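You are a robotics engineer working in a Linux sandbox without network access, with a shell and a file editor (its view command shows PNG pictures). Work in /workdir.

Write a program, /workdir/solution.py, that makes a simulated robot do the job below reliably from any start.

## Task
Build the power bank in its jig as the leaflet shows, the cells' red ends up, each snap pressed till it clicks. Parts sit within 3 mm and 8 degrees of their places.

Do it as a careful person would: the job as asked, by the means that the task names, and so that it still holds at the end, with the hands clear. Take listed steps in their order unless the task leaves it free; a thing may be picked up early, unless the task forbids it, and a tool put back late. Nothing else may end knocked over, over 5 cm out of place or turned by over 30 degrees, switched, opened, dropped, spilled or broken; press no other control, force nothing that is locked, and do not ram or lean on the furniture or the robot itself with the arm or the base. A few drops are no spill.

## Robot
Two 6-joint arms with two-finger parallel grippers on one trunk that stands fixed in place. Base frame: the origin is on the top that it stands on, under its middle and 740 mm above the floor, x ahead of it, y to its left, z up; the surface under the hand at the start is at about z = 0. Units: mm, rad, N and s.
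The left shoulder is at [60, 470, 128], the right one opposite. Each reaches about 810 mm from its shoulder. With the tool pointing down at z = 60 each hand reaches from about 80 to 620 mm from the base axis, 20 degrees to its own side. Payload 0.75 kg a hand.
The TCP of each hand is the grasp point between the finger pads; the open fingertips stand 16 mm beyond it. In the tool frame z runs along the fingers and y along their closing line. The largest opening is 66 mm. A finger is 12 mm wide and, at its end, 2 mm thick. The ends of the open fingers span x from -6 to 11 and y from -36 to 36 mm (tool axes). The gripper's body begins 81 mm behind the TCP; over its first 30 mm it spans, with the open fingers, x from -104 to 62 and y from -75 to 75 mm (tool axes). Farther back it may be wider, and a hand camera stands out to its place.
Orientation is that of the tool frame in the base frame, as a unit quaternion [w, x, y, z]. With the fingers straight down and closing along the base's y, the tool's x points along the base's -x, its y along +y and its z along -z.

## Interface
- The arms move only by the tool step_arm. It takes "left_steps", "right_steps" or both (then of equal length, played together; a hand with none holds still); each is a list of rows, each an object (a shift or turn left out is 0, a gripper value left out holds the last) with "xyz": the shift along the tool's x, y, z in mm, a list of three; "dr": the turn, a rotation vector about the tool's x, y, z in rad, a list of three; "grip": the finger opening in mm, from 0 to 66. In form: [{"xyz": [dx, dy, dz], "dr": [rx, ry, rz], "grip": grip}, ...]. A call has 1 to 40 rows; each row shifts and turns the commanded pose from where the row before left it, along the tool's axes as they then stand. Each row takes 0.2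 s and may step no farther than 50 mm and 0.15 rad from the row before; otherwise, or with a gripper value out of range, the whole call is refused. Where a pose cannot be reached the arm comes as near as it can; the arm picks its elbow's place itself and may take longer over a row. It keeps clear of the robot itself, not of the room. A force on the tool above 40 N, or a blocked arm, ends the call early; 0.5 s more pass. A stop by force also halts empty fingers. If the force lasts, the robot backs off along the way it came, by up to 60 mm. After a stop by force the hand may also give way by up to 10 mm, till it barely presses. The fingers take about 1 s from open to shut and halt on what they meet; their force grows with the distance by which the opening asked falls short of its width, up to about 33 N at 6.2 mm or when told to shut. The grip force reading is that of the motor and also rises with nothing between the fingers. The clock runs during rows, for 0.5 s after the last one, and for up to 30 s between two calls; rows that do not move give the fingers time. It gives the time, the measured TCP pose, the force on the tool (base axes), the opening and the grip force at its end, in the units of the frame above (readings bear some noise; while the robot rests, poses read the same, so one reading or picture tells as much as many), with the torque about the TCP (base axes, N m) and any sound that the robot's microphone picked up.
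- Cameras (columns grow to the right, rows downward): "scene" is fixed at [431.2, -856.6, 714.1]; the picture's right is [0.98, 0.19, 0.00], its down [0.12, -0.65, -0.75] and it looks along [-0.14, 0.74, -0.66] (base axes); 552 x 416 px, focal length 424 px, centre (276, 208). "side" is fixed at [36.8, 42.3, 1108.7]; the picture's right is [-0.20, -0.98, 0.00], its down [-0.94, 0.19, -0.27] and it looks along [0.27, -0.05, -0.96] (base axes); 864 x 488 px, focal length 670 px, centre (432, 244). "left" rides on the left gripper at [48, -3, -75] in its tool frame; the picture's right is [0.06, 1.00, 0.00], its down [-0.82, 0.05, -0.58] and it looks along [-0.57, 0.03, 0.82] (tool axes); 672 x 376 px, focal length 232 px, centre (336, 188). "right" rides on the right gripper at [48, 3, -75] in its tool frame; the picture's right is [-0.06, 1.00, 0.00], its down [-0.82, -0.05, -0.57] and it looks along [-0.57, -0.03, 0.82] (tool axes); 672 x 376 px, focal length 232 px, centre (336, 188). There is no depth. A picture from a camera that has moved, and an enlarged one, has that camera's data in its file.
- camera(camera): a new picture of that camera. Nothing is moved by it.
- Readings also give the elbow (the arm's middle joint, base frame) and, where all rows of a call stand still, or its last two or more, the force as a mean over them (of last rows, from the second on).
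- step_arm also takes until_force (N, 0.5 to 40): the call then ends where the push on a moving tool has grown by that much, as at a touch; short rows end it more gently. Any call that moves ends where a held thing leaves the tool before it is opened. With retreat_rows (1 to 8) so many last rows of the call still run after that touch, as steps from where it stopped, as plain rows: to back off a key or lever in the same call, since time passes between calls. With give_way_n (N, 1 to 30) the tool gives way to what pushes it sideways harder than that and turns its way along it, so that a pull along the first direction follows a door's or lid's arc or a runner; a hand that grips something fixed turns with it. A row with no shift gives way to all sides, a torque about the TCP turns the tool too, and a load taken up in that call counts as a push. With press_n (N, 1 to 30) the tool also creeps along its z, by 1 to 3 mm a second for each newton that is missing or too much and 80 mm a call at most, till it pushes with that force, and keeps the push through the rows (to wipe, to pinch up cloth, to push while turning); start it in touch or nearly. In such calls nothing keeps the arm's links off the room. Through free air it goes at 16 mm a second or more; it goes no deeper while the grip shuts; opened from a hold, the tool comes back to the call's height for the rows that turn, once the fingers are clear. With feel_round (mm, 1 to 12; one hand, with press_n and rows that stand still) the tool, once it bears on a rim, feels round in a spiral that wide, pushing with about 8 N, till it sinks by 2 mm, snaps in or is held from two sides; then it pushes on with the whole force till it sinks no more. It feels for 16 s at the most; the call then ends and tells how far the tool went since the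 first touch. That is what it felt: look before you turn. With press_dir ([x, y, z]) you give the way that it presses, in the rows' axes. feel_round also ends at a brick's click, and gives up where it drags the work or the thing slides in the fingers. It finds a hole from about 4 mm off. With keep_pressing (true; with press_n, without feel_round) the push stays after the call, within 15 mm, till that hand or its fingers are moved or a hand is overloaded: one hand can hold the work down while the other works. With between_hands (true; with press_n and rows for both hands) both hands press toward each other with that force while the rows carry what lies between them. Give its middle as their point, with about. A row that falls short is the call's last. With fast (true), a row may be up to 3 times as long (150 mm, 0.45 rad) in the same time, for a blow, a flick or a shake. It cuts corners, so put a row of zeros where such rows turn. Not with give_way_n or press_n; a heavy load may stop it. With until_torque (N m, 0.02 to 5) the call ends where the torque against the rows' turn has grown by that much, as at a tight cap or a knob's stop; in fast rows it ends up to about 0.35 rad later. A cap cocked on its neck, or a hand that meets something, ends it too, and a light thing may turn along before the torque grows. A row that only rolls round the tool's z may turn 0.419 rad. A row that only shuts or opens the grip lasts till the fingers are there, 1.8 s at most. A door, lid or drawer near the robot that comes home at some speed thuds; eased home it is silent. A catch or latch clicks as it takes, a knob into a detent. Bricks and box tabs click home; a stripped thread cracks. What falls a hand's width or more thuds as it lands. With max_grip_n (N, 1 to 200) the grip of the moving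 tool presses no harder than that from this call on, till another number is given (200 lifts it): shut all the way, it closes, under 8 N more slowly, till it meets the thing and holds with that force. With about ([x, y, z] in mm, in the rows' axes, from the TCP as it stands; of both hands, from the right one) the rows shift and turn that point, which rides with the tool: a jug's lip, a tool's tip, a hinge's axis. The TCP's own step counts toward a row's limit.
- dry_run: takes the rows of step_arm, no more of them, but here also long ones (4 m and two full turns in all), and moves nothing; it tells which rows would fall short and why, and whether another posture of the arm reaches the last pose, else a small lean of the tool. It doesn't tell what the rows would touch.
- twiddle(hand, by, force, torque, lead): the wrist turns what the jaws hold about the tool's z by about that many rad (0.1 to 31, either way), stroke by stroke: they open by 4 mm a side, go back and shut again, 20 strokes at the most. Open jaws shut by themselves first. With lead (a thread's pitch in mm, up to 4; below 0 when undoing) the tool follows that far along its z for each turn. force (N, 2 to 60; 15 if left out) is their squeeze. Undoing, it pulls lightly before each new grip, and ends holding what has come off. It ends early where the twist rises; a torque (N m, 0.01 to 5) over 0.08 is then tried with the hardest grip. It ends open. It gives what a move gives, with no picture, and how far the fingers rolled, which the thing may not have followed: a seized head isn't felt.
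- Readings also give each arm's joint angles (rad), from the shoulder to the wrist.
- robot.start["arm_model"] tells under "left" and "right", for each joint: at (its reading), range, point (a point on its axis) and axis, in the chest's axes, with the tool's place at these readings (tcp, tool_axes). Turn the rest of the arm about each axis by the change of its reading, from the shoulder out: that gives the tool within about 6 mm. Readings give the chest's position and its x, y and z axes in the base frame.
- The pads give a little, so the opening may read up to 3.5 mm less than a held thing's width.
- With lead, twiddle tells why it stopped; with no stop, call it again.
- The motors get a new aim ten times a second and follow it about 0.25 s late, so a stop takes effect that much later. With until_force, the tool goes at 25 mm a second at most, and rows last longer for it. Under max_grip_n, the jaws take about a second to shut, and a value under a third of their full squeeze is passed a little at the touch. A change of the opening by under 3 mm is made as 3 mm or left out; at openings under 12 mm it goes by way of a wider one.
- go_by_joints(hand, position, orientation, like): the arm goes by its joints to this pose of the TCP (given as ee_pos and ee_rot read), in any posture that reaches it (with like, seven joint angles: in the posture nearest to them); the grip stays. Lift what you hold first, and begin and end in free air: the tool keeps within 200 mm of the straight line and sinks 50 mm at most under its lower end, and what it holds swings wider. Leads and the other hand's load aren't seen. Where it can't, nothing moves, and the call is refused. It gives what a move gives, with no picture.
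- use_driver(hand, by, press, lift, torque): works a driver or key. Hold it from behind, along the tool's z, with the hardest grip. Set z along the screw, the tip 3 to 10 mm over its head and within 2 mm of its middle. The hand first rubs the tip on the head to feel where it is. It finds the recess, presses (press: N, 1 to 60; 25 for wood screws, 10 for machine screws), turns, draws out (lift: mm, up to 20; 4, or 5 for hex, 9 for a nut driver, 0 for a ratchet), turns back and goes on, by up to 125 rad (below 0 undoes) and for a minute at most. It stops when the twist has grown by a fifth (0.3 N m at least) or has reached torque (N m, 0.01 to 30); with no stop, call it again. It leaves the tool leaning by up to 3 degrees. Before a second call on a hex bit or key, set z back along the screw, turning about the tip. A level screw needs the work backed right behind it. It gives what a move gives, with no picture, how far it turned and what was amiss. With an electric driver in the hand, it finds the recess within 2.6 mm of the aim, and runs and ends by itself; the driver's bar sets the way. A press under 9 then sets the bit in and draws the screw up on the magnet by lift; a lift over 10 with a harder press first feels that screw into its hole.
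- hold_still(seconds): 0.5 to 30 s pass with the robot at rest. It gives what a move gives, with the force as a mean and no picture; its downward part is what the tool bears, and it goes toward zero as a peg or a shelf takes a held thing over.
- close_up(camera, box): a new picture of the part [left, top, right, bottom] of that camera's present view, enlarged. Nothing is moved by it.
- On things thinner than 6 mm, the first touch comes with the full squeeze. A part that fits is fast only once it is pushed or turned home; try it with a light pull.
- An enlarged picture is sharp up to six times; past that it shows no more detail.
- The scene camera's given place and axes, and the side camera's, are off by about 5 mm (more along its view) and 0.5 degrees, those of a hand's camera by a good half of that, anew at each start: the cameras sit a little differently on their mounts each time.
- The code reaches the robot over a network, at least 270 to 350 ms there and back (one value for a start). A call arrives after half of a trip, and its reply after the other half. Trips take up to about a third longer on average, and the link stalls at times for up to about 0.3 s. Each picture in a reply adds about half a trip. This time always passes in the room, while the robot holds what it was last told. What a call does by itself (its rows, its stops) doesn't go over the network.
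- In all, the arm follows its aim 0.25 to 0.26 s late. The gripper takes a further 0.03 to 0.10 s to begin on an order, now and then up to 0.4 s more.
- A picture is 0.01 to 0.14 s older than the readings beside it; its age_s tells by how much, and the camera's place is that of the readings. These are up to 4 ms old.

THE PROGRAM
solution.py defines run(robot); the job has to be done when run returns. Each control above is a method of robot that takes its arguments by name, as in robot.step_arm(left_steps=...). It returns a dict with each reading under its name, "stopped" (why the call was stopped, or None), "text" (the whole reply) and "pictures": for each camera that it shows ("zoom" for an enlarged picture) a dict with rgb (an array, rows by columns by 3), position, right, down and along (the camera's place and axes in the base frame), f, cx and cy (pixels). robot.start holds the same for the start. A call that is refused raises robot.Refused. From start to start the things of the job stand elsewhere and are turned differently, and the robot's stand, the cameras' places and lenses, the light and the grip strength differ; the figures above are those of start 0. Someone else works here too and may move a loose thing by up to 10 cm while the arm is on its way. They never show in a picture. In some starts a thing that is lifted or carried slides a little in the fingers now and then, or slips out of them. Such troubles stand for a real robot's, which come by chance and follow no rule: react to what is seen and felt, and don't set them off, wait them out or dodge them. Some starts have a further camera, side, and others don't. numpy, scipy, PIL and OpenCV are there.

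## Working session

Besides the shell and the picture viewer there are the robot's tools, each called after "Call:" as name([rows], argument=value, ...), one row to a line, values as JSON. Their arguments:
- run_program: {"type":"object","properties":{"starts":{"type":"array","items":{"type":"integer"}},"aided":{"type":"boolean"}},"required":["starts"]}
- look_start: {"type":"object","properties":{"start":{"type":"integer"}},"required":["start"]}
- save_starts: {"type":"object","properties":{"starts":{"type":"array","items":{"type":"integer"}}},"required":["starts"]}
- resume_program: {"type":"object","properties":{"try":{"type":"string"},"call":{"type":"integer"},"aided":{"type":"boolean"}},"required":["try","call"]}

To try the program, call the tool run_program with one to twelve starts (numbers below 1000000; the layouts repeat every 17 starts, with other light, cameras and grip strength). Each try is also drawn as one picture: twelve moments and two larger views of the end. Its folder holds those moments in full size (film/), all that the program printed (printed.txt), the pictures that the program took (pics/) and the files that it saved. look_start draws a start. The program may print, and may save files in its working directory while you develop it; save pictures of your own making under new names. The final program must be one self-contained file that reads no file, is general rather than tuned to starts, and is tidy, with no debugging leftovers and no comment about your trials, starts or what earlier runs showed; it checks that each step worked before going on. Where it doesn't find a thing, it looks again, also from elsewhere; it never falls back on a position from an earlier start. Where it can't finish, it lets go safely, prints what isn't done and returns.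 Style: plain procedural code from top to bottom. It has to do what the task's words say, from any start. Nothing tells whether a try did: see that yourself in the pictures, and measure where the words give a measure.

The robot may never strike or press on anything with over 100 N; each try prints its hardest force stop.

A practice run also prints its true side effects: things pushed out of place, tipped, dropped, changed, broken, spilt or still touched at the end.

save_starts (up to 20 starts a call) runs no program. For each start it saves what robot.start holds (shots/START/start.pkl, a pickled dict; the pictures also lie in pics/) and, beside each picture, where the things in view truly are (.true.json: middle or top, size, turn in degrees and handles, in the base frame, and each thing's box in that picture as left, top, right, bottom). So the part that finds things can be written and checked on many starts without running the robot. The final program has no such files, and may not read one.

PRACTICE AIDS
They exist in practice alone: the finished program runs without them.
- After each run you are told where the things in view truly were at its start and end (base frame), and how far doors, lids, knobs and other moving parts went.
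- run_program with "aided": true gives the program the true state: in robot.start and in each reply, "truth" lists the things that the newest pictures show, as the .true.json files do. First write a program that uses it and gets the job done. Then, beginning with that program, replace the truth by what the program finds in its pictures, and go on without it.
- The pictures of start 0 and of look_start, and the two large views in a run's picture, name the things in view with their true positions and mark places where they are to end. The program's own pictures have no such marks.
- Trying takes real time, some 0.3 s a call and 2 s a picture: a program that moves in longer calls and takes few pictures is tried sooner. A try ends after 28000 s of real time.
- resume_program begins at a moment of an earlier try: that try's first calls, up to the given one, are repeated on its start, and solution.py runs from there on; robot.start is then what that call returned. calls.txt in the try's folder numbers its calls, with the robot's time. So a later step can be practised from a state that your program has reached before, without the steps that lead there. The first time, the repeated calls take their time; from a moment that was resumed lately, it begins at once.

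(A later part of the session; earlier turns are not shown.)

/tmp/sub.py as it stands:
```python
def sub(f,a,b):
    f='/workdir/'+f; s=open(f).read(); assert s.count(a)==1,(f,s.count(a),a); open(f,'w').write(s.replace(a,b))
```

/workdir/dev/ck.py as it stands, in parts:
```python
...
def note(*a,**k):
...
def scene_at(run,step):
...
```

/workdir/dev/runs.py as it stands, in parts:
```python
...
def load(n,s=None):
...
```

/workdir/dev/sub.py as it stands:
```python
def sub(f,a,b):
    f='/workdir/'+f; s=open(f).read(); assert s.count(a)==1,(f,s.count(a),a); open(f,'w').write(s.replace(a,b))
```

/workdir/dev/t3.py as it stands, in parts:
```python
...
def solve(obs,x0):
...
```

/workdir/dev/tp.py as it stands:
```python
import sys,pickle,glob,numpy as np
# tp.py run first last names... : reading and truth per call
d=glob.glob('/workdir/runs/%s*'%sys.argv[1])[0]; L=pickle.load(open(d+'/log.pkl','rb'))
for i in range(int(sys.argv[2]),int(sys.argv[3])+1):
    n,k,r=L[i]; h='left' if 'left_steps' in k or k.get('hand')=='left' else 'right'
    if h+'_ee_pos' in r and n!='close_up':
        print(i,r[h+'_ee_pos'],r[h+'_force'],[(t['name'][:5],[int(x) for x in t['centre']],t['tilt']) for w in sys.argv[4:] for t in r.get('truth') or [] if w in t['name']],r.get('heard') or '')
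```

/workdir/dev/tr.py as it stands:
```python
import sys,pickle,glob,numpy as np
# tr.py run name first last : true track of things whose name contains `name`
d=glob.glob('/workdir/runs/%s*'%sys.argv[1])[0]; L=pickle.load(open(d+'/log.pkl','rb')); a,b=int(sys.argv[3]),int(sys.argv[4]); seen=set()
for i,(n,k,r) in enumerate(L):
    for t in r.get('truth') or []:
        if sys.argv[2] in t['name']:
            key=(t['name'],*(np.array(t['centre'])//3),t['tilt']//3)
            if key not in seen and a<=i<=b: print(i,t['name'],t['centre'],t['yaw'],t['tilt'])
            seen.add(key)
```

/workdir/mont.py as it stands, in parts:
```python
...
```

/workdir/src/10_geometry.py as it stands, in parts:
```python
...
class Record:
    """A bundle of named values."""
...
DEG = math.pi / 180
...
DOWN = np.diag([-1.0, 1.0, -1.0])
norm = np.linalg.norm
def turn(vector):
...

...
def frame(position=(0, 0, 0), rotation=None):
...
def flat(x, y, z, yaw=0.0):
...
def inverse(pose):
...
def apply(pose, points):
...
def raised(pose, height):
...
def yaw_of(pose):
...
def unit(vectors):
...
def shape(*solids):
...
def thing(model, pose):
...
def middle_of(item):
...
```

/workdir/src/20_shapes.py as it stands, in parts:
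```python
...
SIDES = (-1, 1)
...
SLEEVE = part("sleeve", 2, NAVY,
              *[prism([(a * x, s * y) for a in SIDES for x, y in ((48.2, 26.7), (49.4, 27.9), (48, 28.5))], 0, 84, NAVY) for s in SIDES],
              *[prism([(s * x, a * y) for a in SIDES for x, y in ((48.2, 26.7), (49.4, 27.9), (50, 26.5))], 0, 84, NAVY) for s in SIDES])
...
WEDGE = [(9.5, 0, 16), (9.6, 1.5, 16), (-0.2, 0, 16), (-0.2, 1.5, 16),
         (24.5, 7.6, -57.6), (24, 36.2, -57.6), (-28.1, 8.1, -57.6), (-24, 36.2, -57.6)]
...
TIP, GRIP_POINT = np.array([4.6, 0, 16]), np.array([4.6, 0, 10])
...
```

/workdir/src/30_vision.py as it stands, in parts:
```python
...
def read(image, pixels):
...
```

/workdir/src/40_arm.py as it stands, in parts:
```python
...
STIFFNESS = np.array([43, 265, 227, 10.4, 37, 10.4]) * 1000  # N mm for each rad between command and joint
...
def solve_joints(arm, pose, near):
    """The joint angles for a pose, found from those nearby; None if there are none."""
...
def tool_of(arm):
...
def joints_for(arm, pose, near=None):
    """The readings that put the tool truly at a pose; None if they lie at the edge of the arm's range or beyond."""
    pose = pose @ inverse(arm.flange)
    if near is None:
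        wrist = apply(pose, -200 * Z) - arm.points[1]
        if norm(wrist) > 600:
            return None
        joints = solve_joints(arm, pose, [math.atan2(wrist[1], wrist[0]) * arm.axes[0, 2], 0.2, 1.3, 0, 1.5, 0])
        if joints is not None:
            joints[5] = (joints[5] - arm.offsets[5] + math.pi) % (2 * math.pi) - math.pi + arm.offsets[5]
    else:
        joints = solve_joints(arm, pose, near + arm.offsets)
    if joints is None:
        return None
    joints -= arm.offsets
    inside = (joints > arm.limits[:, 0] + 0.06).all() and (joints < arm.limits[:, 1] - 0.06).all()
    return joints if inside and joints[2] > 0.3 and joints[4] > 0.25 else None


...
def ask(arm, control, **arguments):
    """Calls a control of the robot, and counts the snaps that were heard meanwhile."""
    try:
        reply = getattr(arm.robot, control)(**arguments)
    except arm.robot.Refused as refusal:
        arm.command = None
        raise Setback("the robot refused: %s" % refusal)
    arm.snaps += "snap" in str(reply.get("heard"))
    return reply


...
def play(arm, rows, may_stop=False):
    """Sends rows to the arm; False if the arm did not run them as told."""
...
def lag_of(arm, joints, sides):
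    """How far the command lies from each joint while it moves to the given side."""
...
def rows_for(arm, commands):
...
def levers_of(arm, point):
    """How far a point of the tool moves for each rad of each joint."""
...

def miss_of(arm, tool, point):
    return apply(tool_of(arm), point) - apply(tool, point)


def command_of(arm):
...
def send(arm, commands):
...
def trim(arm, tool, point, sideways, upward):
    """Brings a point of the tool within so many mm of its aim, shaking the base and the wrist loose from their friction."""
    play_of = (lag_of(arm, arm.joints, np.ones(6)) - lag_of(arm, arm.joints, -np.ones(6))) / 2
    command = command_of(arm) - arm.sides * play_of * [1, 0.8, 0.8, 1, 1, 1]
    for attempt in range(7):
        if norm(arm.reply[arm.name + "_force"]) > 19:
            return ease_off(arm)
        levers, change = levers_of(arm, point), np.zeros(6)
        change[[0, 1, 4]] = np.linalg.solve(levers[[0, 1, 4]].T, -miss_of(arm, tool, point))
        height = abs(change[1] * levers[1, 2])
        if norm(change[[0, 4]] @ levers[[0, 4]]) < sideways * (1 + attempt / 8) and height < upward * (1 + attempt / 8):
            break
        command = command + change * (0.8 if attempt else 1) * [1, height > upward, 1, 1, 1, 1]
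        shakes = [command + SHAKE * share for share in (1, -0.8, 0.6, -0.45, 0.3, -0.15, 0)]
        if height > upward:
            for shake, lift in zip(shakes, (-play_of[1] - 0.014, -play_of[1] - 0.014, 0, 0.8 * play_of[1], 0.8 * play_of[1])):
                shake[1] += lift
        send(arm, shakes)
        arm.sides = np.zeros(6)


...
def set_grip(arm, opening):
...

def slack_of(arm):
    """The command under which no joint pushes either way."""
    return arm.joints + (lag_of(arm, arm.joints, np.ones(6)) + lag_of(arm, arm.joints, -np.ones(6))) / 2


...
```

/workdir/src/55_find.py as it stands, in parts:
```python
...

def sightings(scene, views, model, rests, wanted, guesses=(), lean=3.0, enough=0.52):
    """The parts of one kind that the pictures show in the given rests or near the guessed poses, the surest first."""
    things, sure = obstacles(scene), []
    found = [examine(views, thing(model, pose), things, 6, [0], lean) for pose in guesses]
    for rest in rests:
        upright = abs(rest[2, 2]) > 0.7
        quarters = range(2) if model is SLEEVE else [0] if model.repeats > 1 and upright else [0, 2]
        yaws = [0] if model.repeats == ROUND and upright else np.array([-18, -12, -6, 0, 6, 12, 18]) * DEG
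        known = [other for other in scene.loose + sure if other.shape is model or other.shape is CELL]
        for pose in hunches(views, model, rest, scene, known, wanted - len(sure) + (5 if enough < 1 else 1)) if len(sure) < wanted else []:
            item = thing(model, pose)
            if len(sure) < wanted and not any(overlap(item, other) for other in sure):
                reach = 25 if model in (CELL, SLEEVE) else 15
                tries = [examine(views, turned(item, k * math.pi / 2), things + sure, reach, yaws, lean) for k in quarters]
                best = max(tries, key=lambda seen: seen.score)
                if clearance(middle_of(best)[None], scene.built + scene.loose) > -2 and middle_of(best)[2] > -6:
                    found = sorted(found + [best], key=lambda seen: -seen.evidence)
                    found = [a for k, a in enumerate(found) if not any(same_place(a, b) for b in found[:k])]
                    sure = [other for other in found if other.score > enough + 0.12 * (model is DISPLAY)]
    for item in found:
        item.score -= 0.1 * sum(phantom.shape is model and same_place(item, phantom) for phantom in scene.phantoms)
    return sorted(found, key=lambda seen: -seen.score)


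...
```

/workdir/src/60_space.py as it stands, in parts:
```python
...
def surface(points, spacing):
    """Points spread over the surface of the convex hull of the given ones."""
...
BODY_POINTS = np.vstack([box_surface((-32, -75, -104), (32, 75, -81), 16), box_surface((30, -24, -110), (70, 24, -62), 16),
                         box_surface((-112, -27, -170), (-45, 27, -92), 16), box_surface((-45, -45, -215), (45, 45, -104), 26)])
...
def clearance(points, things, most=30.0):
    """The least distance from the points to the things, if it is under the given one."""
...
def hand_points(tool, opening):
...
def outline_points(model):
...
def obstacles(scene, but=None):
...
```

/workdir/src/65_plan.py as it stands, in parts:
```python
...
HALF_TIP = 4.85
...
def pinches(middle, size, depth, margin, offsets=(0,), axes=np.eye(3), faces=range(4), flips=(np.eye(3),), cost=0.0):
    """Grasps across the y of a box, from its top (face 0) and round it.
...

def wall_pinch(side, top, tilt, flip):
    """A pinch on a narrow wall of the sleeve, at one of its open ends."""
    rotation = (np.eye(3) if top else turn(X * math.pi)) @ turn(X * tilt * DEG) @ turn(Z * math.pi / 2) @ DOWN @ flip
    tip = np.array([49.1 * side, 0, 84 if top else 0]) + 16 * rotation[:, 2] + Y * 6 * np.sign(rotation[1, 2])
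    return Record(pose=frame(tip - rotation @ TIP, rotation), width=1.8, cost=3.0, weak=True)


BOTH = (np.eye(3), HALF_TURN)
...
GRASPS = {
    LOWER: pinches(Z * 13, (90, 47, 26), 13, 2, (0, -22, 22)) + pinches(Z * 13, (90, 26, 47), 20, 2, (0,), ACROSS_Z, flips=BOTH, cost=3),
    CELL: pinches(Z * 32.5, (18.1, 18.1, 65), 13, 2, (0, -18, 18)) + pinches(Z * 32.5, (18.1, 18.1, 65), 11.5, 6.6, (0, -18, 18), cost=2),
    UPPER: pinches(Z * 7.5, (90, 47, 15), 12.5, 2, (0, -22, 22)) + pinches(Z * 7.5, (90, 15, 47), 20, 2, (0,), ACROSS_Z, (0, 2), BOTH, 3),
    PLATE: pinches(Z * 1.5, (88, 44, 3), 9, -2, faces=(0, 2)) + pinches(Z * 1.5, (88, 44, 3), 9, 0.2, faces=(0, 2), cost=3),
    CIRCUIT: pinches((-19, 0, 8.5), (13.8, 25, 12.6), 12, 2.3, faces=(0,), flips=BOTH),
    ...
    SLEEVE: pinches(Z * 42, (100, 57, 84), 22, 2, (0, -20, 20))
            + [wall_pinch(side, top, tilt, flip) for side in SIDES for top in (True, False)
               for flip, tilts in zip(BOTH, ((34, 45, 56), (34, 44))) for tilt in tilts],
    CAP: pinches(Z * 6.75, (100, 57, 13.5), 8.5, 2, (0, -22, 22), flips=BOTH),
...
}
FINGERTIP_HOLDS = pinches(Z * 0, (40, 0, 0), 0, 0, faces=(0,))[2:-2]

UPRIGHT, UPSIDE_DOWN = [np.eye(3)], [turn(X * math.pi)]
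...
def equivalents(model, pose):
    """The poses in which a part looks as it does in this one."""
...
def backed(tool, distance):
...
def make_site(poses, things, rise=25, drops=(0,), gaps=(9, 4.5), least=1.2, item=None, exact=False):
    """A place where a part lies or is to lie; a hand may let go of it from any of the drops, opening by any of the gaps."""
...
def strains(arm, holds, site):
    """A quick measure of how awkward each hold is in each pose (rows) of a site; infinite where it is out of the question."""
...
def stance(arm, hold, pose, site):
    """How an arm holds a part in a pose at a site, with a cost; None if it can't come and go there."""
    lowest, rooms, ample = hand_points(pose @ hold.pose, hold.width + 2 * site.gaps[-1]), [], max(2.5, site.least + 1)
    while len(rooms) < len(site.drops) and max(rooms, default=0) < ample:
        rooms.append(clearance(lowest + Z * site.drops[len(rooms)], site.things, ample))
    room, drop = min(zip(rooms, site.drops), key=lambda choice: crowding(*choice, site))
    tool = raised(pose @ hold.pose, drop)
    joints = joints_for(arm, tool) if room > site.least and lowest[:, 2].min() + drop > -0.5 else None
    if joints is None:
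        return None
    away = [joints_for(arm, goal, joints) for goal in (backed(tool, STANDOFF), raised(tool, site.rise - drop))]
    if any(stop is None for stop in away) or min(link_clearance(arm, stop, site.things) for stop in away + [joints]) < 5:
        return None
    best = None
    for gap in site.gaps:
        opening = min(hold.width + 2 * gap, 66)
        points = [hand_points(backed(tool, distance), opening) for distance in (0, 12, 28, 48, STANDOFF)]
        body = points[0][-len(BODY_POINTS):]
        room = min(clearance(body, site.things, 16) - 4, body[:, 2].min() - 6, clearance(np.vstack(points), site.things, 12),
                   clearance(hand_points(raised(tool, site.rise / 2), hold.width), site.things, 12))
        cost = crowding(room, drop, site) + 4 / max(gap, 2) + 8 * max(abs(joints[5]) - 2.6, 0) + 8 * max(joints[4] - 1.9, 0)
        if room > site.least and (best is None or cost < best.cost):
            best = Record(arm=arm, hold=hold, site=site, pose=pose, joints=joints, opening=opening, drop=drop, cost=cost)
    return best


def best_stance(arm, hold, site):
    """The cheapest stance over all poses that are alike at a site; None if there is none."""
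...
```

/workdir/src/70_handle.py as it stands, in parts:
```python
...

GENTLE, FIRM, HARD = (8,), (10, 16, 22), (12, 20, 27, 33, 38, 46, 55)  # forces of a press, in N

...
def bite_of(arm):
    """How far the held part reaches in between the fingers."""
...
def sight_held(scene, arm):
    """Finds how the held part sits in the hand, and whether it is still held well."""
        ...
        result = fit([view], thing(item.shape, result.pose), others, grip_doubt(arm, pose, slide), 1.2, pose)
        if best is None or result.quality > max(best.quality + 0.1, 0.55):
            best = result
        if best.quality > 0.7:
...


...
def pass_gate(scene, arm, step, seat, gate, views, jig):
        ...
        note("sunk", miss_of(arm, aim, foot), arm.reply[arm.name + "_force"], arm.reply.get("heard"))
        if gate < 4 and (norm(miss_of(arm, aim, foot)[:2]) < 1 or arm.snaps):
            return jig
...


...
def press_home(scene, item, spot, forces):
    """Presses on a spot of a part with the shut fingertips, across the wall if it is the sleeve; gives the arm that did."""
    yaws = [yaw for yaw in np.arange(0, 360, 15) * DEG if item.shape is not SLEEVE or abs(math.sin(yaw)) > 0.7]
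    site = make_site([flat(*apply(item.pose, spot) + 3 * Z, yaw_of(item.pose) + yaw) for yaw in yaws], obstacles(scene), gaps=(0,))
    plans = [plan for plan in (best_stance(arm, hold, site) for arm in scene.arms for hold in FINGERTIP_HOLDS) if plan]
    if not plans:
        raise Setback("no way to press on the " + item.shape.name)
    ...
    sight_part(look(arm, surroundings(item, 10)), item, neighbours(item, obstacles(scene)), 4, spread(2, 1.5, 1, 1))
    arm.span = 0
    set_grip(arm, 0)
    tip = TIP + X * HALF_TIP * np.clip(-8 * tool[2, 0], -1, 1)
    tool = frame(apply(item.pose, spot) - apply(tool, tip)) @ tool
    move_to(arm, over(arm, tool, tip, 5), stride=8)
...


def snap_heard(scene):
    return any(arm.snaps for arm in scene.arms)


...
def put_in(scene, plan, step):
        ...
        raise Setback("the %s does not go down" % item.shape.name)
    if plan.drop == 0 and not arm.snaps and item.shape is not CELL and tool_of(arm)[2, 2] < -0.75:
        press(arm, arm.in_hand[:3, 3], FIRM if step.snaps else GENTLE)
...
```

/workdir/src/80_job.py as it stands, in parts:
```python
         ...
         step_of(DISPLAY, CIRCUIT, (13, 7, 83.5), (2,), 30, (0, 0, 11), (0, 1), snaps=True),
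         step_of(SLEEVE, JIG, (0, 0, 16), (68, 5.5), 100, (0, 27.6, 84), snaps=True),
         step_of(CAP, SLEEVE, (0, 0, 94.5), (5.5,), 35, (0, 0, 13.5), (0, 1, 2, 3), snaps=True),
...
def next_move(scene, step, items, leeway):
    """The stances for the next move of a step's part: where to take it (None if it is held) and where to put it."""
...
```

```bash
cd /workdir && sed -n '/plan torch/,/plan charge/p' runs/025_start59/notes.txt | cut -c1-120 | grep -v "base\|flips" | head -36; python3 dev/tr.py 025_start59 emitter 470 600; echo; sed -n '/plan torch/,/no way/p' runs/025_start53/notes.txt | cut -c1-120 | grep "sunk\|down\|press\|seated\|touch\|plan"; python3 dev/tp.py 025_start53 495 502 emitter display circuit | tail -2
```

```text
471 plan torch emitter right 18.91 seat [0, 0] 1 66
474 sight torch emitter 0.51 0.58 [-0.3  0.5 -0.3  0.   0.   0. ] #117
476 sight torch emitter 0.55 0.70 [ 0.   0.2 -1.   0.1 -0.2  0.2] #118
478 gripped 10.50 12 [-0.4 -0.1 -0.7] 32.70
480 held torch emitter 0.72 11.13 [ -6.9  -0.1   3.   -0.  -30.   -0. ] 8.88 #119
480 plan torch emitter right 17.47 seat [30] 0 67
482 held torch emitter 0.84 28.74 [-0.5 -0.1  0.9 -0.  -0.  -0. ] 5.26 #120
487 held torch emitter 0.83 28.79 [-0.6  0.1  0.5 -0.  -0.  -0. ] 4.04 #122
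487 SETBACK the torch emitter has slid to the fingertips
488 plan torch emitter right 64.97 seat [30] 0 68
490 held torch emitter 0.80 27.23 [-0.2 -0.1  0.6  0.   0.   0. ] 3.20 #123
495 held torch emitter 0.92 31.79 [-0.3 -0.1  0.6  0.  -0.   0. ] 2.47 #125
497 over [-0.1  0.   3.4] [-0.4, -1.5, -1.3]
498 sunk [-0.7  0.6 -2.2] [-1.5, -4.6, 0.5] None
498 down [-0.7  0.6 -0.2] [-1.5, -4.6, 0.5]
499   press 10 [244.9 -73.3  78.6] [0.9, 0.6, 2.7] None None
500   press 16 [241.5 -74.7  76.9] [-0.5, 3.6, 12.5] None None
501   press 22 [237.4 -75.6  75.7] [-0.8, 3.6, 18.3] None None
502 pressed [-13.8  -6.3  -7.8] 0
506 seated 0.23 [ 1.9 -1.2  0.6 -1.2 -0.1  0. ] #128
506 SETBACK the torch emitter is not to be seen in its seat
512 candidate torch emitter 0.47 [515.5  39.    9. ] 0 #129
517 closer torch emitter 0.24 [573.7 133.7   6.8] 180 #130
517 candidate torch emitter 0.43 [246.9 -68.3  88. ] 5 #131
522 closer torch emitter 0.55 [ 235.2 -113.7  105.2] 95 #132
522 plan torch emitter right 26.19 seat [52, 45] 1 72
525 sight torch emitter 0.21 0.39 [ 4.6  3.7  1.3 -0.7 -0.1  8.2] #133
525 SETBACK the torch emitter is not where it was
531 candidate torch emitter 0.45 [246.7 -67.5  89.6] 4 #134
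535 closer torch emitter 0.58 [247.6 -69.   87.3] 10 #135
535 plan torch emitter right 22.64 seat [1, 11] 1 79
538 sight torch emitter 0.74 0.95 [-0.4 -0.5  0.6 -0.3  0.3  1.1] #136
540 sight torch emitter 0.71 0.92 [-0.1  0.4  0.2  0.  -0.   0.2] #137
542 gripped 10.50 12 [-0.2 -0.3 -0.7] 33.70
544 held torch emitter 0.84 41.81 [-0.6 -0.1  0.8  0.1 -0.  -0. ] 8.17 #138
544 plan torch emitter right 17.81 seat [11] 1 79
478 torch emitter [224.0, -245.0, 18.0] -91.0 2
479 torch emitter [224.0, -246.0, 40.0] -91.0 2
481 torch emitter [253.0, -67.0, 126.0] 43.0 30
485 torch emitter [254.0, -66.0, 110.0] 43.0 29
486 torch emitter [254.0, -66.0, 102.0] 43.0 30
488 torch emitter [255.0, -68.0, 141.0] 42.0 30
489 torch emitter [252.0, -67.0, 125.0] 43.0 30
491 torch emitter [253.0, -68.0, 126.0] 43.0 29
493 torch emitter [254.0, -68.0, 110.0] 43.0 29
494 torch emitter [254.0, -68.0, 103.0] 42.0 30
498 torch emitter [253.0, -66.0, 99.0] 43.0 29
499 torch emitter [248.0, -71.0, 93.0] 42.0 27
500 torch emitter [245.0, -72.0, 91.0] 40.0 27
501 torch emitter [241.0, -73.0, 90.0] 39.0 24
503 torch emitter [248.0, -68.0, 90.0] 66.0 13
543 torch emitter [249.0, -69.0, 112.0] 66.0 13
545 torch emitter [253.0, -68.0, 121.0] 125.0 2
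549 torch emitter [252.0, -71.0, 106.0] 125.0 2
550 torch emitter [253.0, -72.0, 99.0] 125.0 2
552 torch emitter [253.0, -72.0, 98.0] 125.0 2
553 torch emitter [253.0, -68.0, 98.0] 125.0 1
555 torch emitter [255.0, -69.0, 99.0] 125.0 1
558 torch emitter [254.0, -69.0, 99.0] 125.0 1
559 torch emitter [254.0, -70.0, 91.0] 125.0 2
561 torch emitter [254.0, -69.0, 102.0] 125.0 1
563 torch emitter [254.0, -70.0, 102.0] 125.0 1
566 torch emitter [253.0, -71.0, 90.0] 125.0 3
577 torch emitter [252.0, -71.0, 90.0] 121.0 10
578 torch emitter [250.0, -72.0, 89.0] 121.0 10
580 torch emitter [252.0, -71.0, 89.0] 121.0 0

438 plan torch emitter right 19.16 seat [12, 11] 1 64
447 plan torch emitter right 19.07 seat [11] 1 64
460 sunk [ 0.6  0.2 -2. ] [-0.6, -2.9, 3.7] None
460 down [ 0.6  0.2 -0. ] [-0.6, -2.9, 3.7]
460 pressed [ 0.6  0.2 -0. ] 0
464 seated 0.91 [-0.5  0.2  0.7  0.8  0.5  0.4] #120
470 touch [ 0.4 -0.   0.8] [-0.7, 0.1, 7.0]
471   press 12 [296.  -24.6  95. ] [2.4, 5.7, 10.5] snap None
476 seated 0.87 [-0.1  0.1 -0.7  0.2  1.2 -0. ] #123
477 plan charge display right 20.84 seat [9, 11] 1 68
486 plan charge display right 20.91 seat [11] 0 68
495 sunk [ 0.3  0.5 -1.2] [-1.9, -1.9, 5.9] None
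495 down [0.3 0.5 0.8] [-1.9, -1.9, 5.9]
496   press 10 [312.5 -16.5  84.2] [2.1, 1.2, 7.2] snap None
497 pressed [-1.9  1.5  1.1] 1
501 seated 0.98 [ 0.1 -0.2  0.7 -0.8 -0.2 -0.1] #132
499 [307.1, -5.8, 149.8] [-1.2, -1.4, -5.0] [('torch', [302, -20, 90], 0), ('charg', [321, -13, 91], 0), ('charg', [314, -1, 89], 0)] 
502 [258.2, 470.1, 247.1] [-0.2, 0.0, -0.2] [('torch', [302, -20, 90], 0), ('charg', [321, -13, 91], 0), ('charg', [314, -1, 89], 0)] 
```

```bash
cd /workdir && python3 dev/tp.py 025_start53 400 502 emitter display circuit plate | grep -A1 -B1 "snap" | cut -c1-220; python3 - <<'EOF'
import pickle,glob
for d in sorted(glob.glob('/workdir/runs/025_*')):
    L=pickle.load(open(d+'/log.pkl','rb')); T={}; n=0
    for _,_,r in L:
        if 'left_ee_pos' in r and r.get('heard'): n+=str(r['heard']).count('snap')
        for t in r.get('truth') or []: T[t['name']]=t
    print(d[-2:],n,[(k[:9],int(t['centre'][2]),t['tilt']) for k,t in T.items() if any(w in k for w in('plate','circuit','emitter','display','sleeve','top cap','knob'))]); del L
EOF
```

```text
431 [309.1, 2.9, 103.7] [3.4, 10.7, 19.9] [('torch', [234, -216, 18], 0), ('charg', [208, -173, 18], 0), ('charg', [315, -4, 90], 0), ('conta', [315, -4, 80], 0)] 
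432 [308.9, 2.3, 103.1] [3.4, 12.5, 26.0] [('torch', [234, -216, 18], 0), ('charg', [208, -173, 18], 0), ('charg', [315, -5, 89], 0), ('conta', [315, -5, 81], 0)] snap
433 [307.8, 2.6, 103.5] [-1.3, -2.9, -1.3] [('torch', [234, -216, 18], 0), ('charg', [208, -173, 18], 0), ('charg', [314, -2, 89], 0), ('conta', [314, -2, 80], 0)] 
--
470 [300.1, -9.0, 115.1] [-0.7, 0.1, 7.0] [('torch', [303, -21, 90], 1), ('charg', [208, -173, 18], 0), ('charg', [314, -2, 89], 0), ('conta', [314, -2, 80], 0)] 
471 [299.4, -9.8, 113.9] [2.4, 5.7, 10.5] [('torch', [302, -22, 89], 1), ('charg', [208, -173, 18], 0), ('charg', [314, -2, 89], 1), ('conta', [314, -2, 80], 1)] snap
472 [299.5, -9.8, 114.2] [-0.4, -2.1, -0.3] [('torch', [302, -22, 90], 1), ('charg', [208, -173, 18], 0), ('charg', [314, -2, 89], 0), ('conta', [314, -2, 80], 0)] 
--
495 [317.0, -6.7, 103.5] [-1.9, -1.9, 5.9] [('torch', [303, -21, 90], 0), ('charg', [322, -14, 90], 1), ('charg', [315, -1, 89], 0), ('conta', [315, -1, 80], 0)] 
496 [314.6, -6.2, 103.0] [2.1, 1.2, 7.2] [('torch', [301, -20, 90], 0), ('charg', [319, -14, 90], 0), ('charg', [312, -1, 89], 0), ('conta', [312, -1, 80], 0)] snap
497 [315.1, -5.9, 103.9] [2.0, 2.2, 5.0] [('torch', [302, -20, 90], 0), ('charg', [320, -13, 90], 1), ('charg', [313, -1, 89], 0), ('conta', [313, 0, 80], 0)] pop
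51 6 [('contact p', 80, 0), ('charging ', 89, 0), ('charge di', 89, 0), ('torch emi', 89, 0), ('blue slee', 58, 0), ('top cap', 102, 0)]
52 6 [('contact p', 80, 0), ('charging ', 89, 0), ('charge di', 89, 0), ('torch emi', 89, 0), ('blue slee', 58, 0), ('top cap', 102, 0)]
53 3 [('contact p', 80, 0), ('charging ', 89, 0), ('charge di', 91, 0), ('torch emi', 90, 0), ('blue slee', 28, 90), ('top cap', 14, 0)]
54 6 [('contact p', 80, 0), ('charging ', 89, 0), ('charge di', 89, 0), ('torch emi', 89, 0), ('blue slee', 58, 0), ('top cap', 102, 0)]
55 2 [('contact p', 80, 29), ('charging ', 87, 29), ('charge di', 18, 0), ('torch emi', 82, 29), ('blue slee', 28, 90), ('top cap', 8, 0)]
56 6 [('contact p', 80, 0), ('charging ', 89, 0), ('charge di', 89, 0), ('torch emi', 89, 0), ('blue slee', 58, 0), ('top cap', 102, 0)]
57 6 [('contact p', 80, 0), ('charging ', 89, 0), ('charge di', 89, 0), ('torch emi', 89, 0), ('blue slee', 58, 0), ('top cap', 102, 0)]
58 6 [('contact p', 80, 0), ('charging ', 89, 0), ('charge di', 89, 0), ('torch emi', 89, 0), ('blue slee', 58, 0), ('top cap', 102, 0)]
59 6 [('contact p', 80, 0), ('charging ', 89, 0), ('charge di', 89, 0), ('torch emi', 89, 0), ('blue slee', 58, 0), ('top cap', 102, 0)]
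60 6 [('contact p', 80, 0), ('charging ', 89, 0), ('charge di', 89, 0), ('torch emi', 89, 0), ('blue slee', 58, 0), ('top cap', 102, 0)]
61 6 [('contact p', 80, 0), ('charging ', 89, 0), ('charge di', 89, 0), ('torch emi', 89, 0), ('blue slee', 58, 0), ('top cap', 102, 0)]
63 6 [('contact p', 80, 0), ('charging ', 89, 0), ('charge di', 89, 0), ('torch emi', 89, 0), ('blue slee', 58, 0), ('top cap', 102, 0)]
```

```bash
cd /workdir && python3 mont.py view/a.png 3 0.8 runs/025_start59/v/118.jpg runs/025_start59/v/119.jpg runs/025_start59/v/120.jpg runs/025_start59/v/129.jpg runs/025_start59/v/132.jpg runs/025_start53/v/132.jpg
```

```text
(no output)
```

View /workdir/view/a.png

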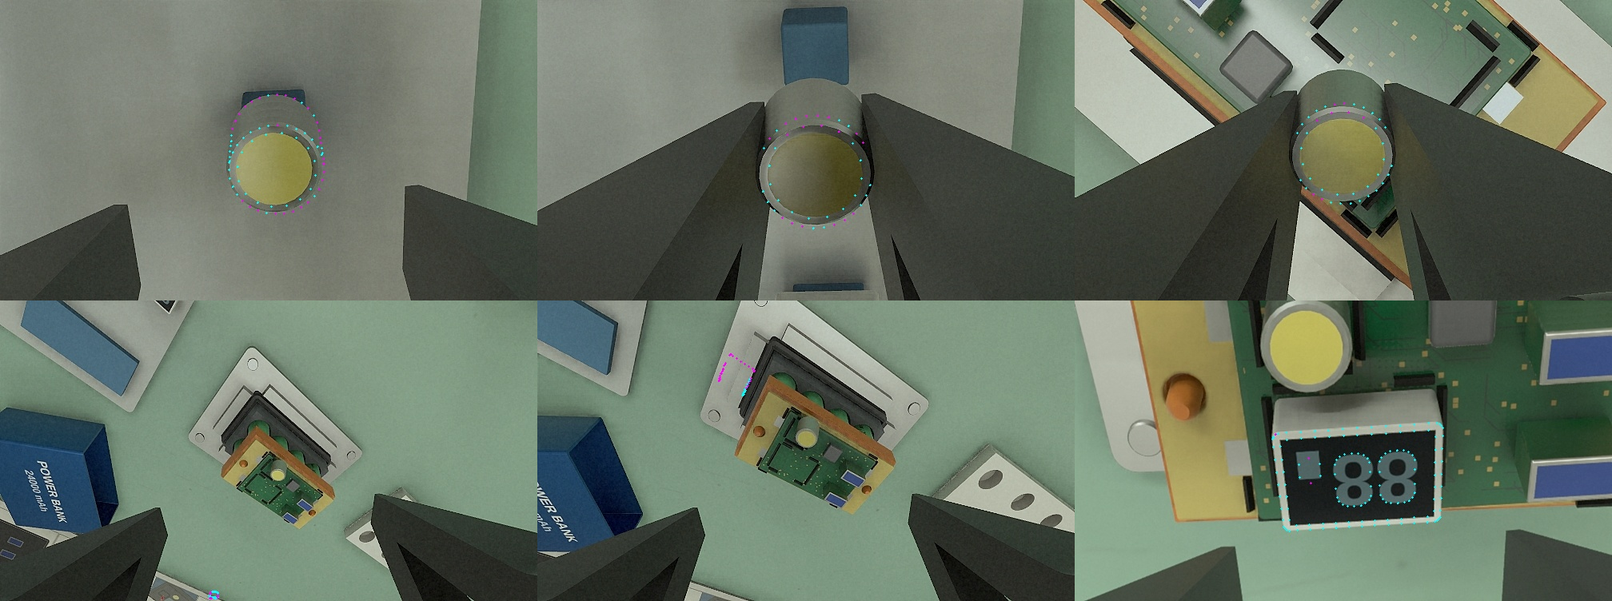

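```bash
cd /workdir && python3 - <<'EOF'
import pickle,glob,collections,re
for d in sorted(glob.glob('/workdir/runs/02[015]_*')):
    L=pickle.load(open(d+'/log.pkl','rb'))
    o=[(i,r['heard']) for i,(_,_,r) in enumerate(L) if r.get('heard') and r['heard']!='snap']
    if o: print(d[-11:],o)
    if d.endswith('025_start53'): print(re.findall(r'.{0,80}pop.{0,100}',L[497][2]['text'])); print(L[497][1])
    del L
EOF
```

```text
021_start43 [(698, 'snap, pop')]
025_start53 [(497, 'pop')]
['heard: pop']
{'right_steps': [{'xyz': [-7.768068984341931, 2.781228923128933, -14.044065196959645], 'dr': [-0.028009076620061767, -0.02650699607876226, 0.002500166573659957]}, {}]}
```

```bash
cd /workdir && cat src/50_eyes.py && cat > /tmp/e.py <<'EOF'
exec(open('/workdir/dev/sub.py').read())
f='src/40_arm.py'
sub(f,'''        if joints is not None:
            joints[5] = (joints[5] - arm.offsets[5] + math.pi) % (2 * math.pi) - math.pi + arm.offsets[5]
''','''        if joints is not None and math.cos(joints[3]) < 0:
            joints = solve_joints(arm, pose, joints * [1, 1, 1, 1, -1, 1] + np.array([0, 0, 0, math.pi, 0, math.pi]))
        if joints is not None:
            joints[3:] = (joints[3:] + math.pi) % (2 * math.pi) - math.pi
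''')
sub(f,"joints[2] > 0.3 and joints[4] > 0.25 else None","joints[2] > 0.3 and abs(joints[4]) > 0.2 else None")
sub(f,'''    """Calls a control of the robot, and counts the snaps that were heard meanwhile."""''','''    """Calls a control of the robot, and counts the snaps that were heard to shut meanwhile, less those that popped open."""''')
sub(f,'''    arm.snaps += "snap" in str(reply.get("heard"))''','''    heard = str(reply.get("heard"))
    arm.snaps += heard.count("snap") - heard.count("pop")''')
sub(f,'''def miss_of(arm, tool, point):''','''def change_for(levers, shift):
    """The turns of base, shoulder and wrist that shift a point with these levers."""
    used = levers * np.array([1, 1, 0, 0, 1, 0])[:, None]
    return used @ np.linalg.solve(used.T @ used + 25 ** 2 * np.eye(3), shift)


def miss_of(arm, tool, point):''')
sub(f,'''        levers, change = levers_of(arm, point), np.zeros(6)
        change[[0, 1, 4]] = np.linalg.solve(levers[[0, 1, 4]].T, -miss_of(arm, tool, point))
''','''        levers = levers_of(arm, point)
        change = change_for(levers, -miss_of(arm, tool, point))
''')
s=open(f).read(); i=s.index('def slack_of')
open(f,'w').write(s[:i]+'''def slack_of(arm, bearing=False):
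    """The command under which no joint pushes either way; when bearing, the shoulder is on the point of sinking."""
    down, up = lag_of(arm, arm.joints, np.ones(6)), lag_of(arm, arm.joints, -np.ones(6))
    return arm.joints + np.where((np.arange(6) == 1) & bearing, down, (down + up) / 2)


def ease_off(arm, bearing=False):
    command_of(arm)
    send(arm, [slack_of(arm, bearing)])
    arm.sides = np.eye(6)[1] * bearing


def press(arm, point, forces):
    """Bears straight down at a point of the tool with each force in turn, till something snaps or yields sideways."""
    command_of(arm)
    command, levers, start, snaps, sunk = slack_of(arm, True), levers_of(arm, point), tool_of(arm), arm.snaps, 0.0
    for force in forces:
        aim = command + change_for(levers, Z * sunk) - force * levers[:, 2] / STIFFNESS
        went = play(arm, rows_for(arm, [aim] * 3), may_stop=True)
        drift = miss_of(arm, start, point)
        note("  press", force, drift, arm.reply[arm.name + "_force"], arm.reply.get("heard"), str(arm.reply["stopped"])[:20])
        sunk, aside = drift[2], norm(drift[:2])
        if arm.snaps > snaps or not went or aside > 4.5 or sunk < -7:
            break
        command = command - change_for(levers, drift * [1, 1, 0]) * max(aside - 0.5, 0) / max(aside, 0.5)
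    ease_off(arm, bearing=True)
''')
f='src/70_handle.py'
sub(f,"GENTLE, FIRM, HARD = (8,), (10, 16, 22), (12, 20, 27, 33, 38, 46, 55)","GENTLE, FIRM, HARD = (2,), (3, 7, 11, 15), (3, 7, 11, 15, 19, 23, 27, 32, 38)")
sub(f,"if best is None or result.quality > max(best.quality + 0.1, 0.55):","if best is None or result.quality > max(best.quality + 0.1, 0.55) and result.support > best.support:")
sub(f,'''    """Presses on a spot of a part with the shut fingertips, across the wall if it is the sleeve; gives the arm that did."""
    yaws = [yaw for yaw in np.arange(0, 360, 15) * DEG if item.shape is not SLEEVE or abs(math.sin(yaw)) > 0.7]
    site = make_site([flat(*apply(item.pose, spot) + 3 * Z, yaw_of(item.pose) + yaw) for yaw in yaws], obstacles(scene), gaps=(0,))
    plans = [plan for plan in (best_stance(arm, hold, site) for arm in scene.arms for hold in FINGERTIP_HOLDS) if plan]
''','''    """Presses on a spot of a part with the shut fingertips, or with one on either wall of the sleeve; gives the arm that did."""
    span, yaws = (66, (-145, -35, 35, 145)) if item.shape is SLEEVE else (0, range(0, 360, 15))
    site = make_site([flat(*apply(item.pose, spot) + 3 * Z, yaw_of(item.pose) + yaw * DEG) for yaw in yaws], obstacles(scene), gaps=(0,))
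    holds = pinches(0 * Z, (40, span, 0), 0, 0, faces=(0,))[2:-2]
    plans = [plan for plan in (best_stance(arm, hold, site) for arm in scene.arms for hold in holds) if plan]
''')
sub(f,'''    arm.span = 0
    set_grip(arm, 0)
    tip = TIP + X * HALF_TIP * np.clip(-8 * tool[2, 0], -1, 1)
''','''    arm.span = span
    set_grip(arm, span)
    tip = TIP + X * HALF_TIP * np.clip(-8 * tool[2, 0], -1, 1) * (span == 0)
''')
sub(f,"    return any(arm.snaps for arm in scene.arms)","    return sum(arm.snaps for arm in scene.arms) > 0")
sub(f,"norm(miss_of(arm, aim, foot)[:2]) < 1 or arm.snaps):","norm(miss_of(arm, aim, foot)[:2]) < 1 or snap_heard(scene)):")
sub(f,"if plan.drop == 0 and not arm.snaps and","if plan.drop == 0 and not snap_heard(scene) and")
sub('src/65_plan.py',"FINGERTIP_HOLDS = pinches(Z * 0, (40, 0, 0), 0, 0, faces=(0,))[2:-2]\n","")
sub('src/65_plan.py',"+ 8 * max(joints[4] - 1.9, 0)","+ 8 * max(joints[4] - 1.9, 0)\n        cost += 6 * max(abs(joints[3]) - 0.8, 0) + 10 * max(0.5 - joints[4], 0) ** 2")
sub('src/80_job.py',"(68, 5.5), 100, (0, 27.6, 84)","(68, 5.5), 100, (0, 0, 84)")
sub('src/55_find.py',"if clearance(middle_of(best)[None], scene.built + scene.loose) > -2 and middle_of(best)[2] > -6:","if could_lie(scene, best):")
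sub('src/55_find.py','''def sightings(''','''def could_lie(scene, item):
    """Whether a part would neither float nor lie within another."""
    points = apply(item.pose, item.shape.samples[:, :3])
    borne = points[:, 2].min() < 22 or clearance(points, obstacles(scene)) < 7
    return borne and middle_of(item)[2] > -6 and clearance(middle_of(item)[None], scene.built + scene.loose) > -2


def sightings(''')
EOF
python3 /tmp/e.py; export OPENBLAS_NUM_THREADS=1; cat > dev/p1.py <<'EOF'
exec(open('/workdir/dev/ck.py').read())
for s in (51,52,53,54,56,57,58,59,60,61,63):
    sc=scene_at('025_start%d'%s,14); t=time.process_time()
    item=[i for i in sc.loose if i.shape is SLEEVE][0]
    print(s,end=' ')
    try: m=next_move(sc,sc.steps[0],[item],0); print('     ',m[0].joints,m[1].joints)
    except Setback as e: print(e)
EOF
python3 dev/p1.py
```

```text
# ---------------------------------------------------------------- looking with the hand cameras

CLEAR_SIGHT = turn(Y * -13 * DEG) @ Z  # in the tool's axes: from the camera past the fingers


def colour_gain(picture):
    """The factors that give the table its usual colour in the pictures of a camera."""
    pixels = picture["rgb"].reshape(-1, 3).astype(np.float32)
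    red, green, blue = pixels.T
    table = (green > 1.08 * red) & (green > 1.03 * blue) & (green > 60)
    return np.float32(TABLE) / np.median(pixels[table if table.mean() > 0.03 else green > 60], axis=0)


def place_view(view):
    """Sets where a picture was taken from, by the present calibration of its arm."""
    arm = view.arm
    view.tool = tool_at(arm, view.joints)
    view.pose = view.tool @ arm.mount
    view.fingers = fingers(view.tool, view.opening)
    return view


def look(arm, points=None):
    """An enlarged picture from the hand's camera: of the given points, or of all that lies past the fingers."""
    size = np.array(arm.lens["rgb"].shape[1::-1])
    middle, half = size * [0.5, 0.29], size * 0.29
    if points is not None:
        whole = Record(pose=tool_of(arm) @ arm.mount, f=arm.lens["f"], centre=np.array([arm.lens["cx"], arm.lens["cy"]]))
        pixels = np.clip(project(whole, points), 0, size)
        half = size / 2 * np.clip((np.ptp(pixels, axis=0) / size).max(), 0.2, 1)
        middle = np.clip((pixels.max(0) + pixels.min(0)) / 2, half, size - half)
    box = np.round(np.r_[middle - half, middle + half]).astype(int).tolist()
    picture = ask(arm, "close_up", camera=arm.name, box=box)["pictures"]["zoom"]
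    view = make_view(picture, None, arm.gain)
    view.arm, view.joints, view.opening = arm, arm.joints, arm.opening
    return place_view(view)


def viewpoint(arm, target, distance, lean, swing=0.0, roll=0.0):
    """The tool's pose for looking at a point from the arm's own side, or from so far round it."""
    away = target - arm.points[1]
    rotation = turn(Z * (math.atan2(away[1], away[0]) + swing)) @ turn(Y * -lean) @ turn(Z * roll) @ turn(Y * 13 * DEG) @ DOWN
    return frame(target - rotation @ (CLEAR_SIGHT * distance + arm.mount[:3, 3]), rotation)
51 plan sleeve right 41.31 [  80. -160.    0.] [34, 56] 0 2
      [-0.3  0.6  1.5  0.6  1.5  0.8] [ 1.9  0.3  2.  -0.5  1.7  2.7]
52 plan sleeve right 43.41 [ 480. -460.    0.] [34, 56] 0 2
      [ 0.8  0.8  1.1 -0.5  1.6 -0.8] [ 0.4  0.6  1.4 -0.6  1.9  2.5]
53 no way to move the sleeve
54 plan sleeve right 40.66 [  40. -180.    0.] [34, 56] 0 2
      [-0.3  0.4  1.9  0.5  1.4  0.5] [ 2.1  0.3  2.  -0.4  1.7  2.7]
56 plan sleeve right 42.53 [ 100. -120.    0.] [34, 56] 0 3
      [ 0.5  0.7  1.3 -0.2  1.7 -0.3] [ 1.1  0.5  1.7  0.5  1.8 -2.7]
57 plan sleeve right 43.42 [ 140. -100.    0.] [34, 56] 0 3
      [ 0.7  0.3  2.1 -0.9  0.7 -1.4] [ 1.   0.6  1.5  0.8  1.7 -2.3]
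58 plan sleeve right 41.23 [ 380. -260.    0.] [34, 56] 0 3
      [ 0.6  0.3  2.  -0.8  0.9 -1.2] [ 0.9  0.5  1.6 -0.6  1.8  2.6]
59 plan sleeve right 43.38 [  60. -180.    0.] [34, 56] 0 4
      [ 0.9  0.8  1.1 -0.5  1.5 -1.1] [ 2.   0.3  2.  -0.5  1.7  2.7]
60 plan sleeve right 42.48 [  80. -160.    0.] [34, 56] 0 4
      [ 0.6  0.1  2.3 -0.8  0.9 -1. ] [ 1.1  0.4  1.9  0.5  1.7 -2.7]
61 plan sleeve right 42.77 [ 140. -100.    0.] [34, 56] 0 4
      [0.1 0.6 1.5 0.7 1.  1.4] [ 1.   0.6  1.5  0.5  1.9 -2.7]
63 plan sleeve right 42.65 [ 140. -120.    0.] [34, 56] 0 5
      [ 0.6 -0.1  2.7 -0.9  0.9 -0.9] [ 0.9  0.3  1.9  0.7  1.6 -2.6]
```

```bash
cd /workdir && cat > dev/p1.py <<'EOF'
exec(open('/workdir/dev/ck.py').read())
sc=scene_at('025_start53',14)
things=obstacles(sc); item=[i for i in sc.loose if i.shape is SLEEVE][0]
src=make_site(equivalents(SLEEVE,item.pose),things,gaps=(9,4.5,2.5),item=item)
arm=sc.arms[1]
for k,h in enumerate(GRASPS[SLEEVE]):
    if h.weak:
        aw=strains(arm,[h],src)[:,0]
        for a,pose in zip(aw,src.poses):
            if a<np.inf:
                tool=pose@h.pose; j=solve_joints(arm,tool,[.4,.4,2.2,0,-.3,0]); hp=hand_points(tool,6.8)
                print(k,round(math.acos(-tool[2,2])/DEG),j,joints_for(arm,tool) is not None,hp[:,2].min().round(),hp[-len(BODY_POINTS):,2].min().round(),round(clearance(hp,src.things)),[solve_joints(arm,g,j)[4].round(2) for g in (backed(tool,70),raised(tool,25))])
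EOF
export OPENBLAS_NUM_THREADS=1; python3 dev/p1.py
```

```text
132 57 [ 0.2  0.4  2.2 -0.3 -0.5  3.3] True -26.0 -26.0 19 [np.float64(-0.45), np.float64(-0.4)]
133 46 [ 0.3  0.3  2.1 -0.7 -0.2  3.7] True 2.0 2.0 30 [np.float64(-0.13), np.float64(-0.12)]
134 35 [ 0.3  0.3  2.   3.5 -0.2 -0.5] False 6.0 30.0 30 [np.float64(-0.33), np.float64(-0.27)]
135 57 [ 0.2  0.4  2.2 -0.3 -0.4  0.2] False 1.0 1.0 26 [np.float64(-0.41), np.float64(-0.37)]
136 47 [ 0.3  0.3  2.1 -0.7 -0.2  0.6] True 7.0 16.0 30 [np.float64(-0.13), np.float64(-0.12)]
142 57 [ 0.6  0.4  2.2  0.3 -0.5  3. ] True -27.0 -27.0 -4 [np.float64(-0.45), np.float64(-0.41)]
143 46 [ 0.6  0.3  2.2  0.7 -0.2  2.6] True 1.0 1.0 -3 [np.float64(-0.13), np.float64(-0.12)]
144 35 [ 0.5  0.3  2.   2.7 -0.2  0.5] False 5.0 29.0 13 [np.float64(-0.33), np.float64(-0.27)]
145 57 [ 0.6  0.4  2.2  0.3 -0.4 -0.2] True -1.0 -1.0 -1 [np.float64(-0.42), np.float64(-0.37)]
146 47 [ 0.5  0.3  2.1  0.7 -0.2 -0.6] True 6.0 15.0 7 [np.float64(-0.13), np.float64(-0.12)]
```

```bash
cd /workdir && cat > /tmp/e.py <<'EOF'
exec(open('/workdir/dev/sub.py').read())
f='src/65_plan.py'
sub(f,"+ Y * 6 * np.sign(rotation[1, 2])","+ Y * 0.7 * (tilt - 47) * np.sign(rotation[1, 2])")
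sub(f,"zip(BOTH, ((34, 45, 56), (34, 44)))","zip(BOTH, ((34, 45, 56, 63), (32, 38, 44, 52)))")
EOF
python3 /tmp/e.py; cat > dev/p1.py <<'EOF'
exec(open('/workdir/dev/ck.py').read())
sl=thing(SLEEVE,np.eye(4)); wide=thing(shape(*SLEEVE.solids[:2]),np.eye(4))
for h in [h for h in GRASPS[SLEEVE] if h.weak][:8]:
    arm=Record(width=1.8,held=sl,in_hand=inverse(h.pose))
    fine=surface(WEDGE,1)+Y*3.4; P=apply(h.pose,np.vstack([fine,fine*[1,-1,1]]))
    inner=P[(abs(P[:,0])<48)&(P[:,2]<84)]
    print(round(math.acos(-h.pose[2,2])/DEG),'flip',h.pose[2,0]>0,'wide',round(clearance(hand_points(h.pose,20),[wide]),1),'y range',inner[:,1].min().round(1),inner[:,1].max().round(1),'tip corners z',apply(h.pose,[[-.2,0,16],[9.5,0,16]])[:,2].round(1),round(bite_of(arm),1))
EOF
export OPENBLAS_NUM_THREADS=1; python3 dev/p1.py
```

```text
34 flip False wide 3.4 y range -20.4 3.8 tip corners z [73.4 68. ] 18.0
45 flip False wide 7.1 y range -15.9 13.3 tip corners z [76.1 69.2] 19.0
56 flip False wide 3.6 y range -14.6 22.2 tip corners z [79. 71.] 20.4
63 flip False wide -0.9 y range -18.7 27.6 tip corners z [81.  72.4] 21.9
32 flip True wide -0.2 y range -26.9 2.2 tip corners z [67.9 73. ] 17.9
38 flip True wide 0.3 y range -25.2 7.5 tip corners z [68.4 74.4] 18.3
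44 flip True wide 1.5 y range -25.8 12.6 tip corners z [69.2 75.9] 18.9
52 flip True wide 1.5 y range -30.2 19.2 tip corners z [70.4 78. ] 19.8
```

```bash
cd /workdir && cat > /tmp/e.py <<'EOF'
exec(open('/workdir/dev/sub.py').read())
f='src/65_plan.py'
s=open(f).read(); i=s.index('def wall_pinch'); j=s.index('BOTH = ')
open(f,'w').write(s[:i]+'''def wall_pinch(side, top, tilt, flip, shift):
    """A pinch on a narrow wall of the sleeve at one of its open ends, shifted so that the inner finger clears the wide walls."""
    rotation = (np.eye(3) if top else turn(X * math.pi)) @ turn(X * tilt * DEG) @ turn(Z * math.pi / 2) @ DOWN @ flip
    tip = np.array([49.1 * side, 0, 84 if top else 0]) + 16 * rotation[:, 2] + Y * shift * np.sign(rotation[1, 2])
    return Record(pose=frame(tip - rotation @ TIP, rotation), width=1.8, cost=3.0, weak=True)


'''+s[j:])
sub(f,'''            + [wall_pinch(side, top, tilt, flip) for side in SIDES for top in (True, False)
               for flip, tilts in zip(BOTH, ((34, 45, 56, 63), (32, 38, 44, 52))) for tilt in tilts],''','''            + [wall_pinch(side, top, tilt, BOTH[flip], shift) for side in SIDES for top in (True, False)
               for flip, tilt, shift in ((0, 34, -9.5), (0, 45, -5), (0, 56, 4.5), (1, 32, -3.5), (1, 38, 1), (1, 44, 6.5))],''')
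EOF
python3 /tmp/e.py; export OPENBLAS_NUM_THREADS=1; python3 dev/p1.py; cat > dev/p2.py <<'EOF'
exec(open('/workdir/dev/ck.py').read())
VERBOSE=False; rng=np.random.default_rng(1)
sc=scene_at('025_start53',14); VERBOSE=True; item=[i for i in sc.loose if i.shape is SLEEVE][0]
m=next_move(sc,sc.steps[0],[item],0); print(m[0].joints,m[1].joints); VERBOSE=False
bad=0;n=0
for s in (51,52,53,54,56,57,58,59,60,61,63):
    sc=scene_at('025_start%d'%s,14); item=[i for i in sc.loose if i.shape is SLEEVE][0]; p0=item.pose; c=middle_of(item)*[1,1,0]; k=0
    while k<12:
        d=rng.uniform(-100,100,2)
        if norm(d)>100: continue
        item.pose=frame(c+np.r_[d,0],turn(Z*rng.uniform(-3.14,3.14)))@frame(-c)@p0
        if clearance(apply(item.pose,outline_points(SLEEVE)),obstacles(sc,item))<8: continue
        k+=1; n+=1
        for lee in (0,2):
            try: next_move(sc,sc.steps[0],[item],lee); break
            except Setback as e:
                if lee:
                    bad+=1; r=middle_of(item)-sc.arms[1].points[1]; print(s,middle_of(item).round(),'reach',round(norm(r[:2])),'axis-radial',round(math.degrees(math.acos(abs(unit(r*[1,1,0])@item.pose[:3,2])))),'room',round(clearance(apply(item.pose,outline_points(SLEEVE)),obstacles(sc,item),90)))
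print(bad,n)
EOF
python3 dev/p2.py
```

```text
34 flip False wide 3.4 y range -20.8 3.4 tip corners z [73.4 68. ] 18.0
45 flip False wide 6.5 y range -19.5 9.7 tip corners z [76.1 69.2] 19.0
56 flip False wide 3.6 y range -16.4 20.4 tip corners z [79. 71.] 20.4
32 flip True wide 3.2 y range -19.9 9.2 tip corners z [67.9 73. ] 17.9
38 flip True wide 4.2 y range -17.9 14.8 tip corners z [68.4 74.4] 18.3
44 flip True wide 4.8 y range -17.2 21.2 tip corners z [69.2 75.9] 18.9
146 flip True wide 3.4 y range -3.4 58.2 tip corners z [10.6 16. ] 18.0
135 flip True wide 6.5 y range -9.7 59.8 tip corners z [ 7.9 14.8] 19.0
plan sleeve right 48.33 [ 440. -460.    0.] [53, 38] 0 1
[ 0.3  0.3  2.2 -0.4 -0.4  0.3] [-0.3  0.4  1.7  0.4  1.5  0.6]
52 [ 401. -174.   27.] reach 452 axis-radial 53 room 32
1 132
```

```bash
cd /workdir && python3 - <<'EOF'
import pickle,glob,numpy as np
for d in sorted(glob.glob('/workdir/runs/02[15]_*')):
    L=pickle.load(open(d+'/log.pkl','rb')); T={}; out=[]
    for i,(_,_,r) in enumerate(L):
        hs=[np.array(r[h+'_ee_pos']) for h in('left','right') if h+'_ee_pos' in r]
        for t in r.get('truth') or []:
            c=np.array(t['centre']); k=t['name']
            if k in T and 'cell' not in k.replace('cell spacer','') and np.linalg.norm(c-T[k][0])>12 and c[2]<45 and T[k][0][2]<45 and abs(c[2]-T[k][0][2])<14 and np.linalg.norm((c-T[k][0])[:2])>12: out.append((i,k[:10],(c-T[k][0]).tolist(),t.get('yaw',0)-T[k][1],t['tilt']))
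            T[k]=(c,t.get('yaw',0))
    print(d[-11:],out); del L
print(sorted(T))
EOF
```

```text
021_start34 []
021_start35 []
021_start36 [(330, 'upper cell', [19.0, 47.0, 0.0], -1.0, 0)]
021_start38 [(545, 'blue sleev', [-28.0, 85.0, 0.0], 1.0, 90)]
021_start39 []
021_start41 [(73, 'lower cell', [-59.0, 38.0, 0.0], 0.0, 0), (74, 'lower cell', [-11.0, 7.0, 0.0], 0.0, 0)]
021_start43 []
021_start47 []
021_start48 []
021_start49 []
025_start51 []
025_start52 []
025_start53 []
025_start54 [(336, 'upper cell', [56.0, 54.0, 0.0], -1.0, 0)]
025_start55 []
025_start56 [(419, 'charging c', [2.0, 59.0, 0.0], 1.0, 0)]
025_start57 []
025_start58 []
025_start59 []
025_start60 []
025_start61 []
025_start63 []
['blue sleeve', 'charge display', 'charging circuit', 'contact plate', 'lower cell spacer', 'round cell', 'top cap', 'torch emitter', 'upper cell spacer']
```

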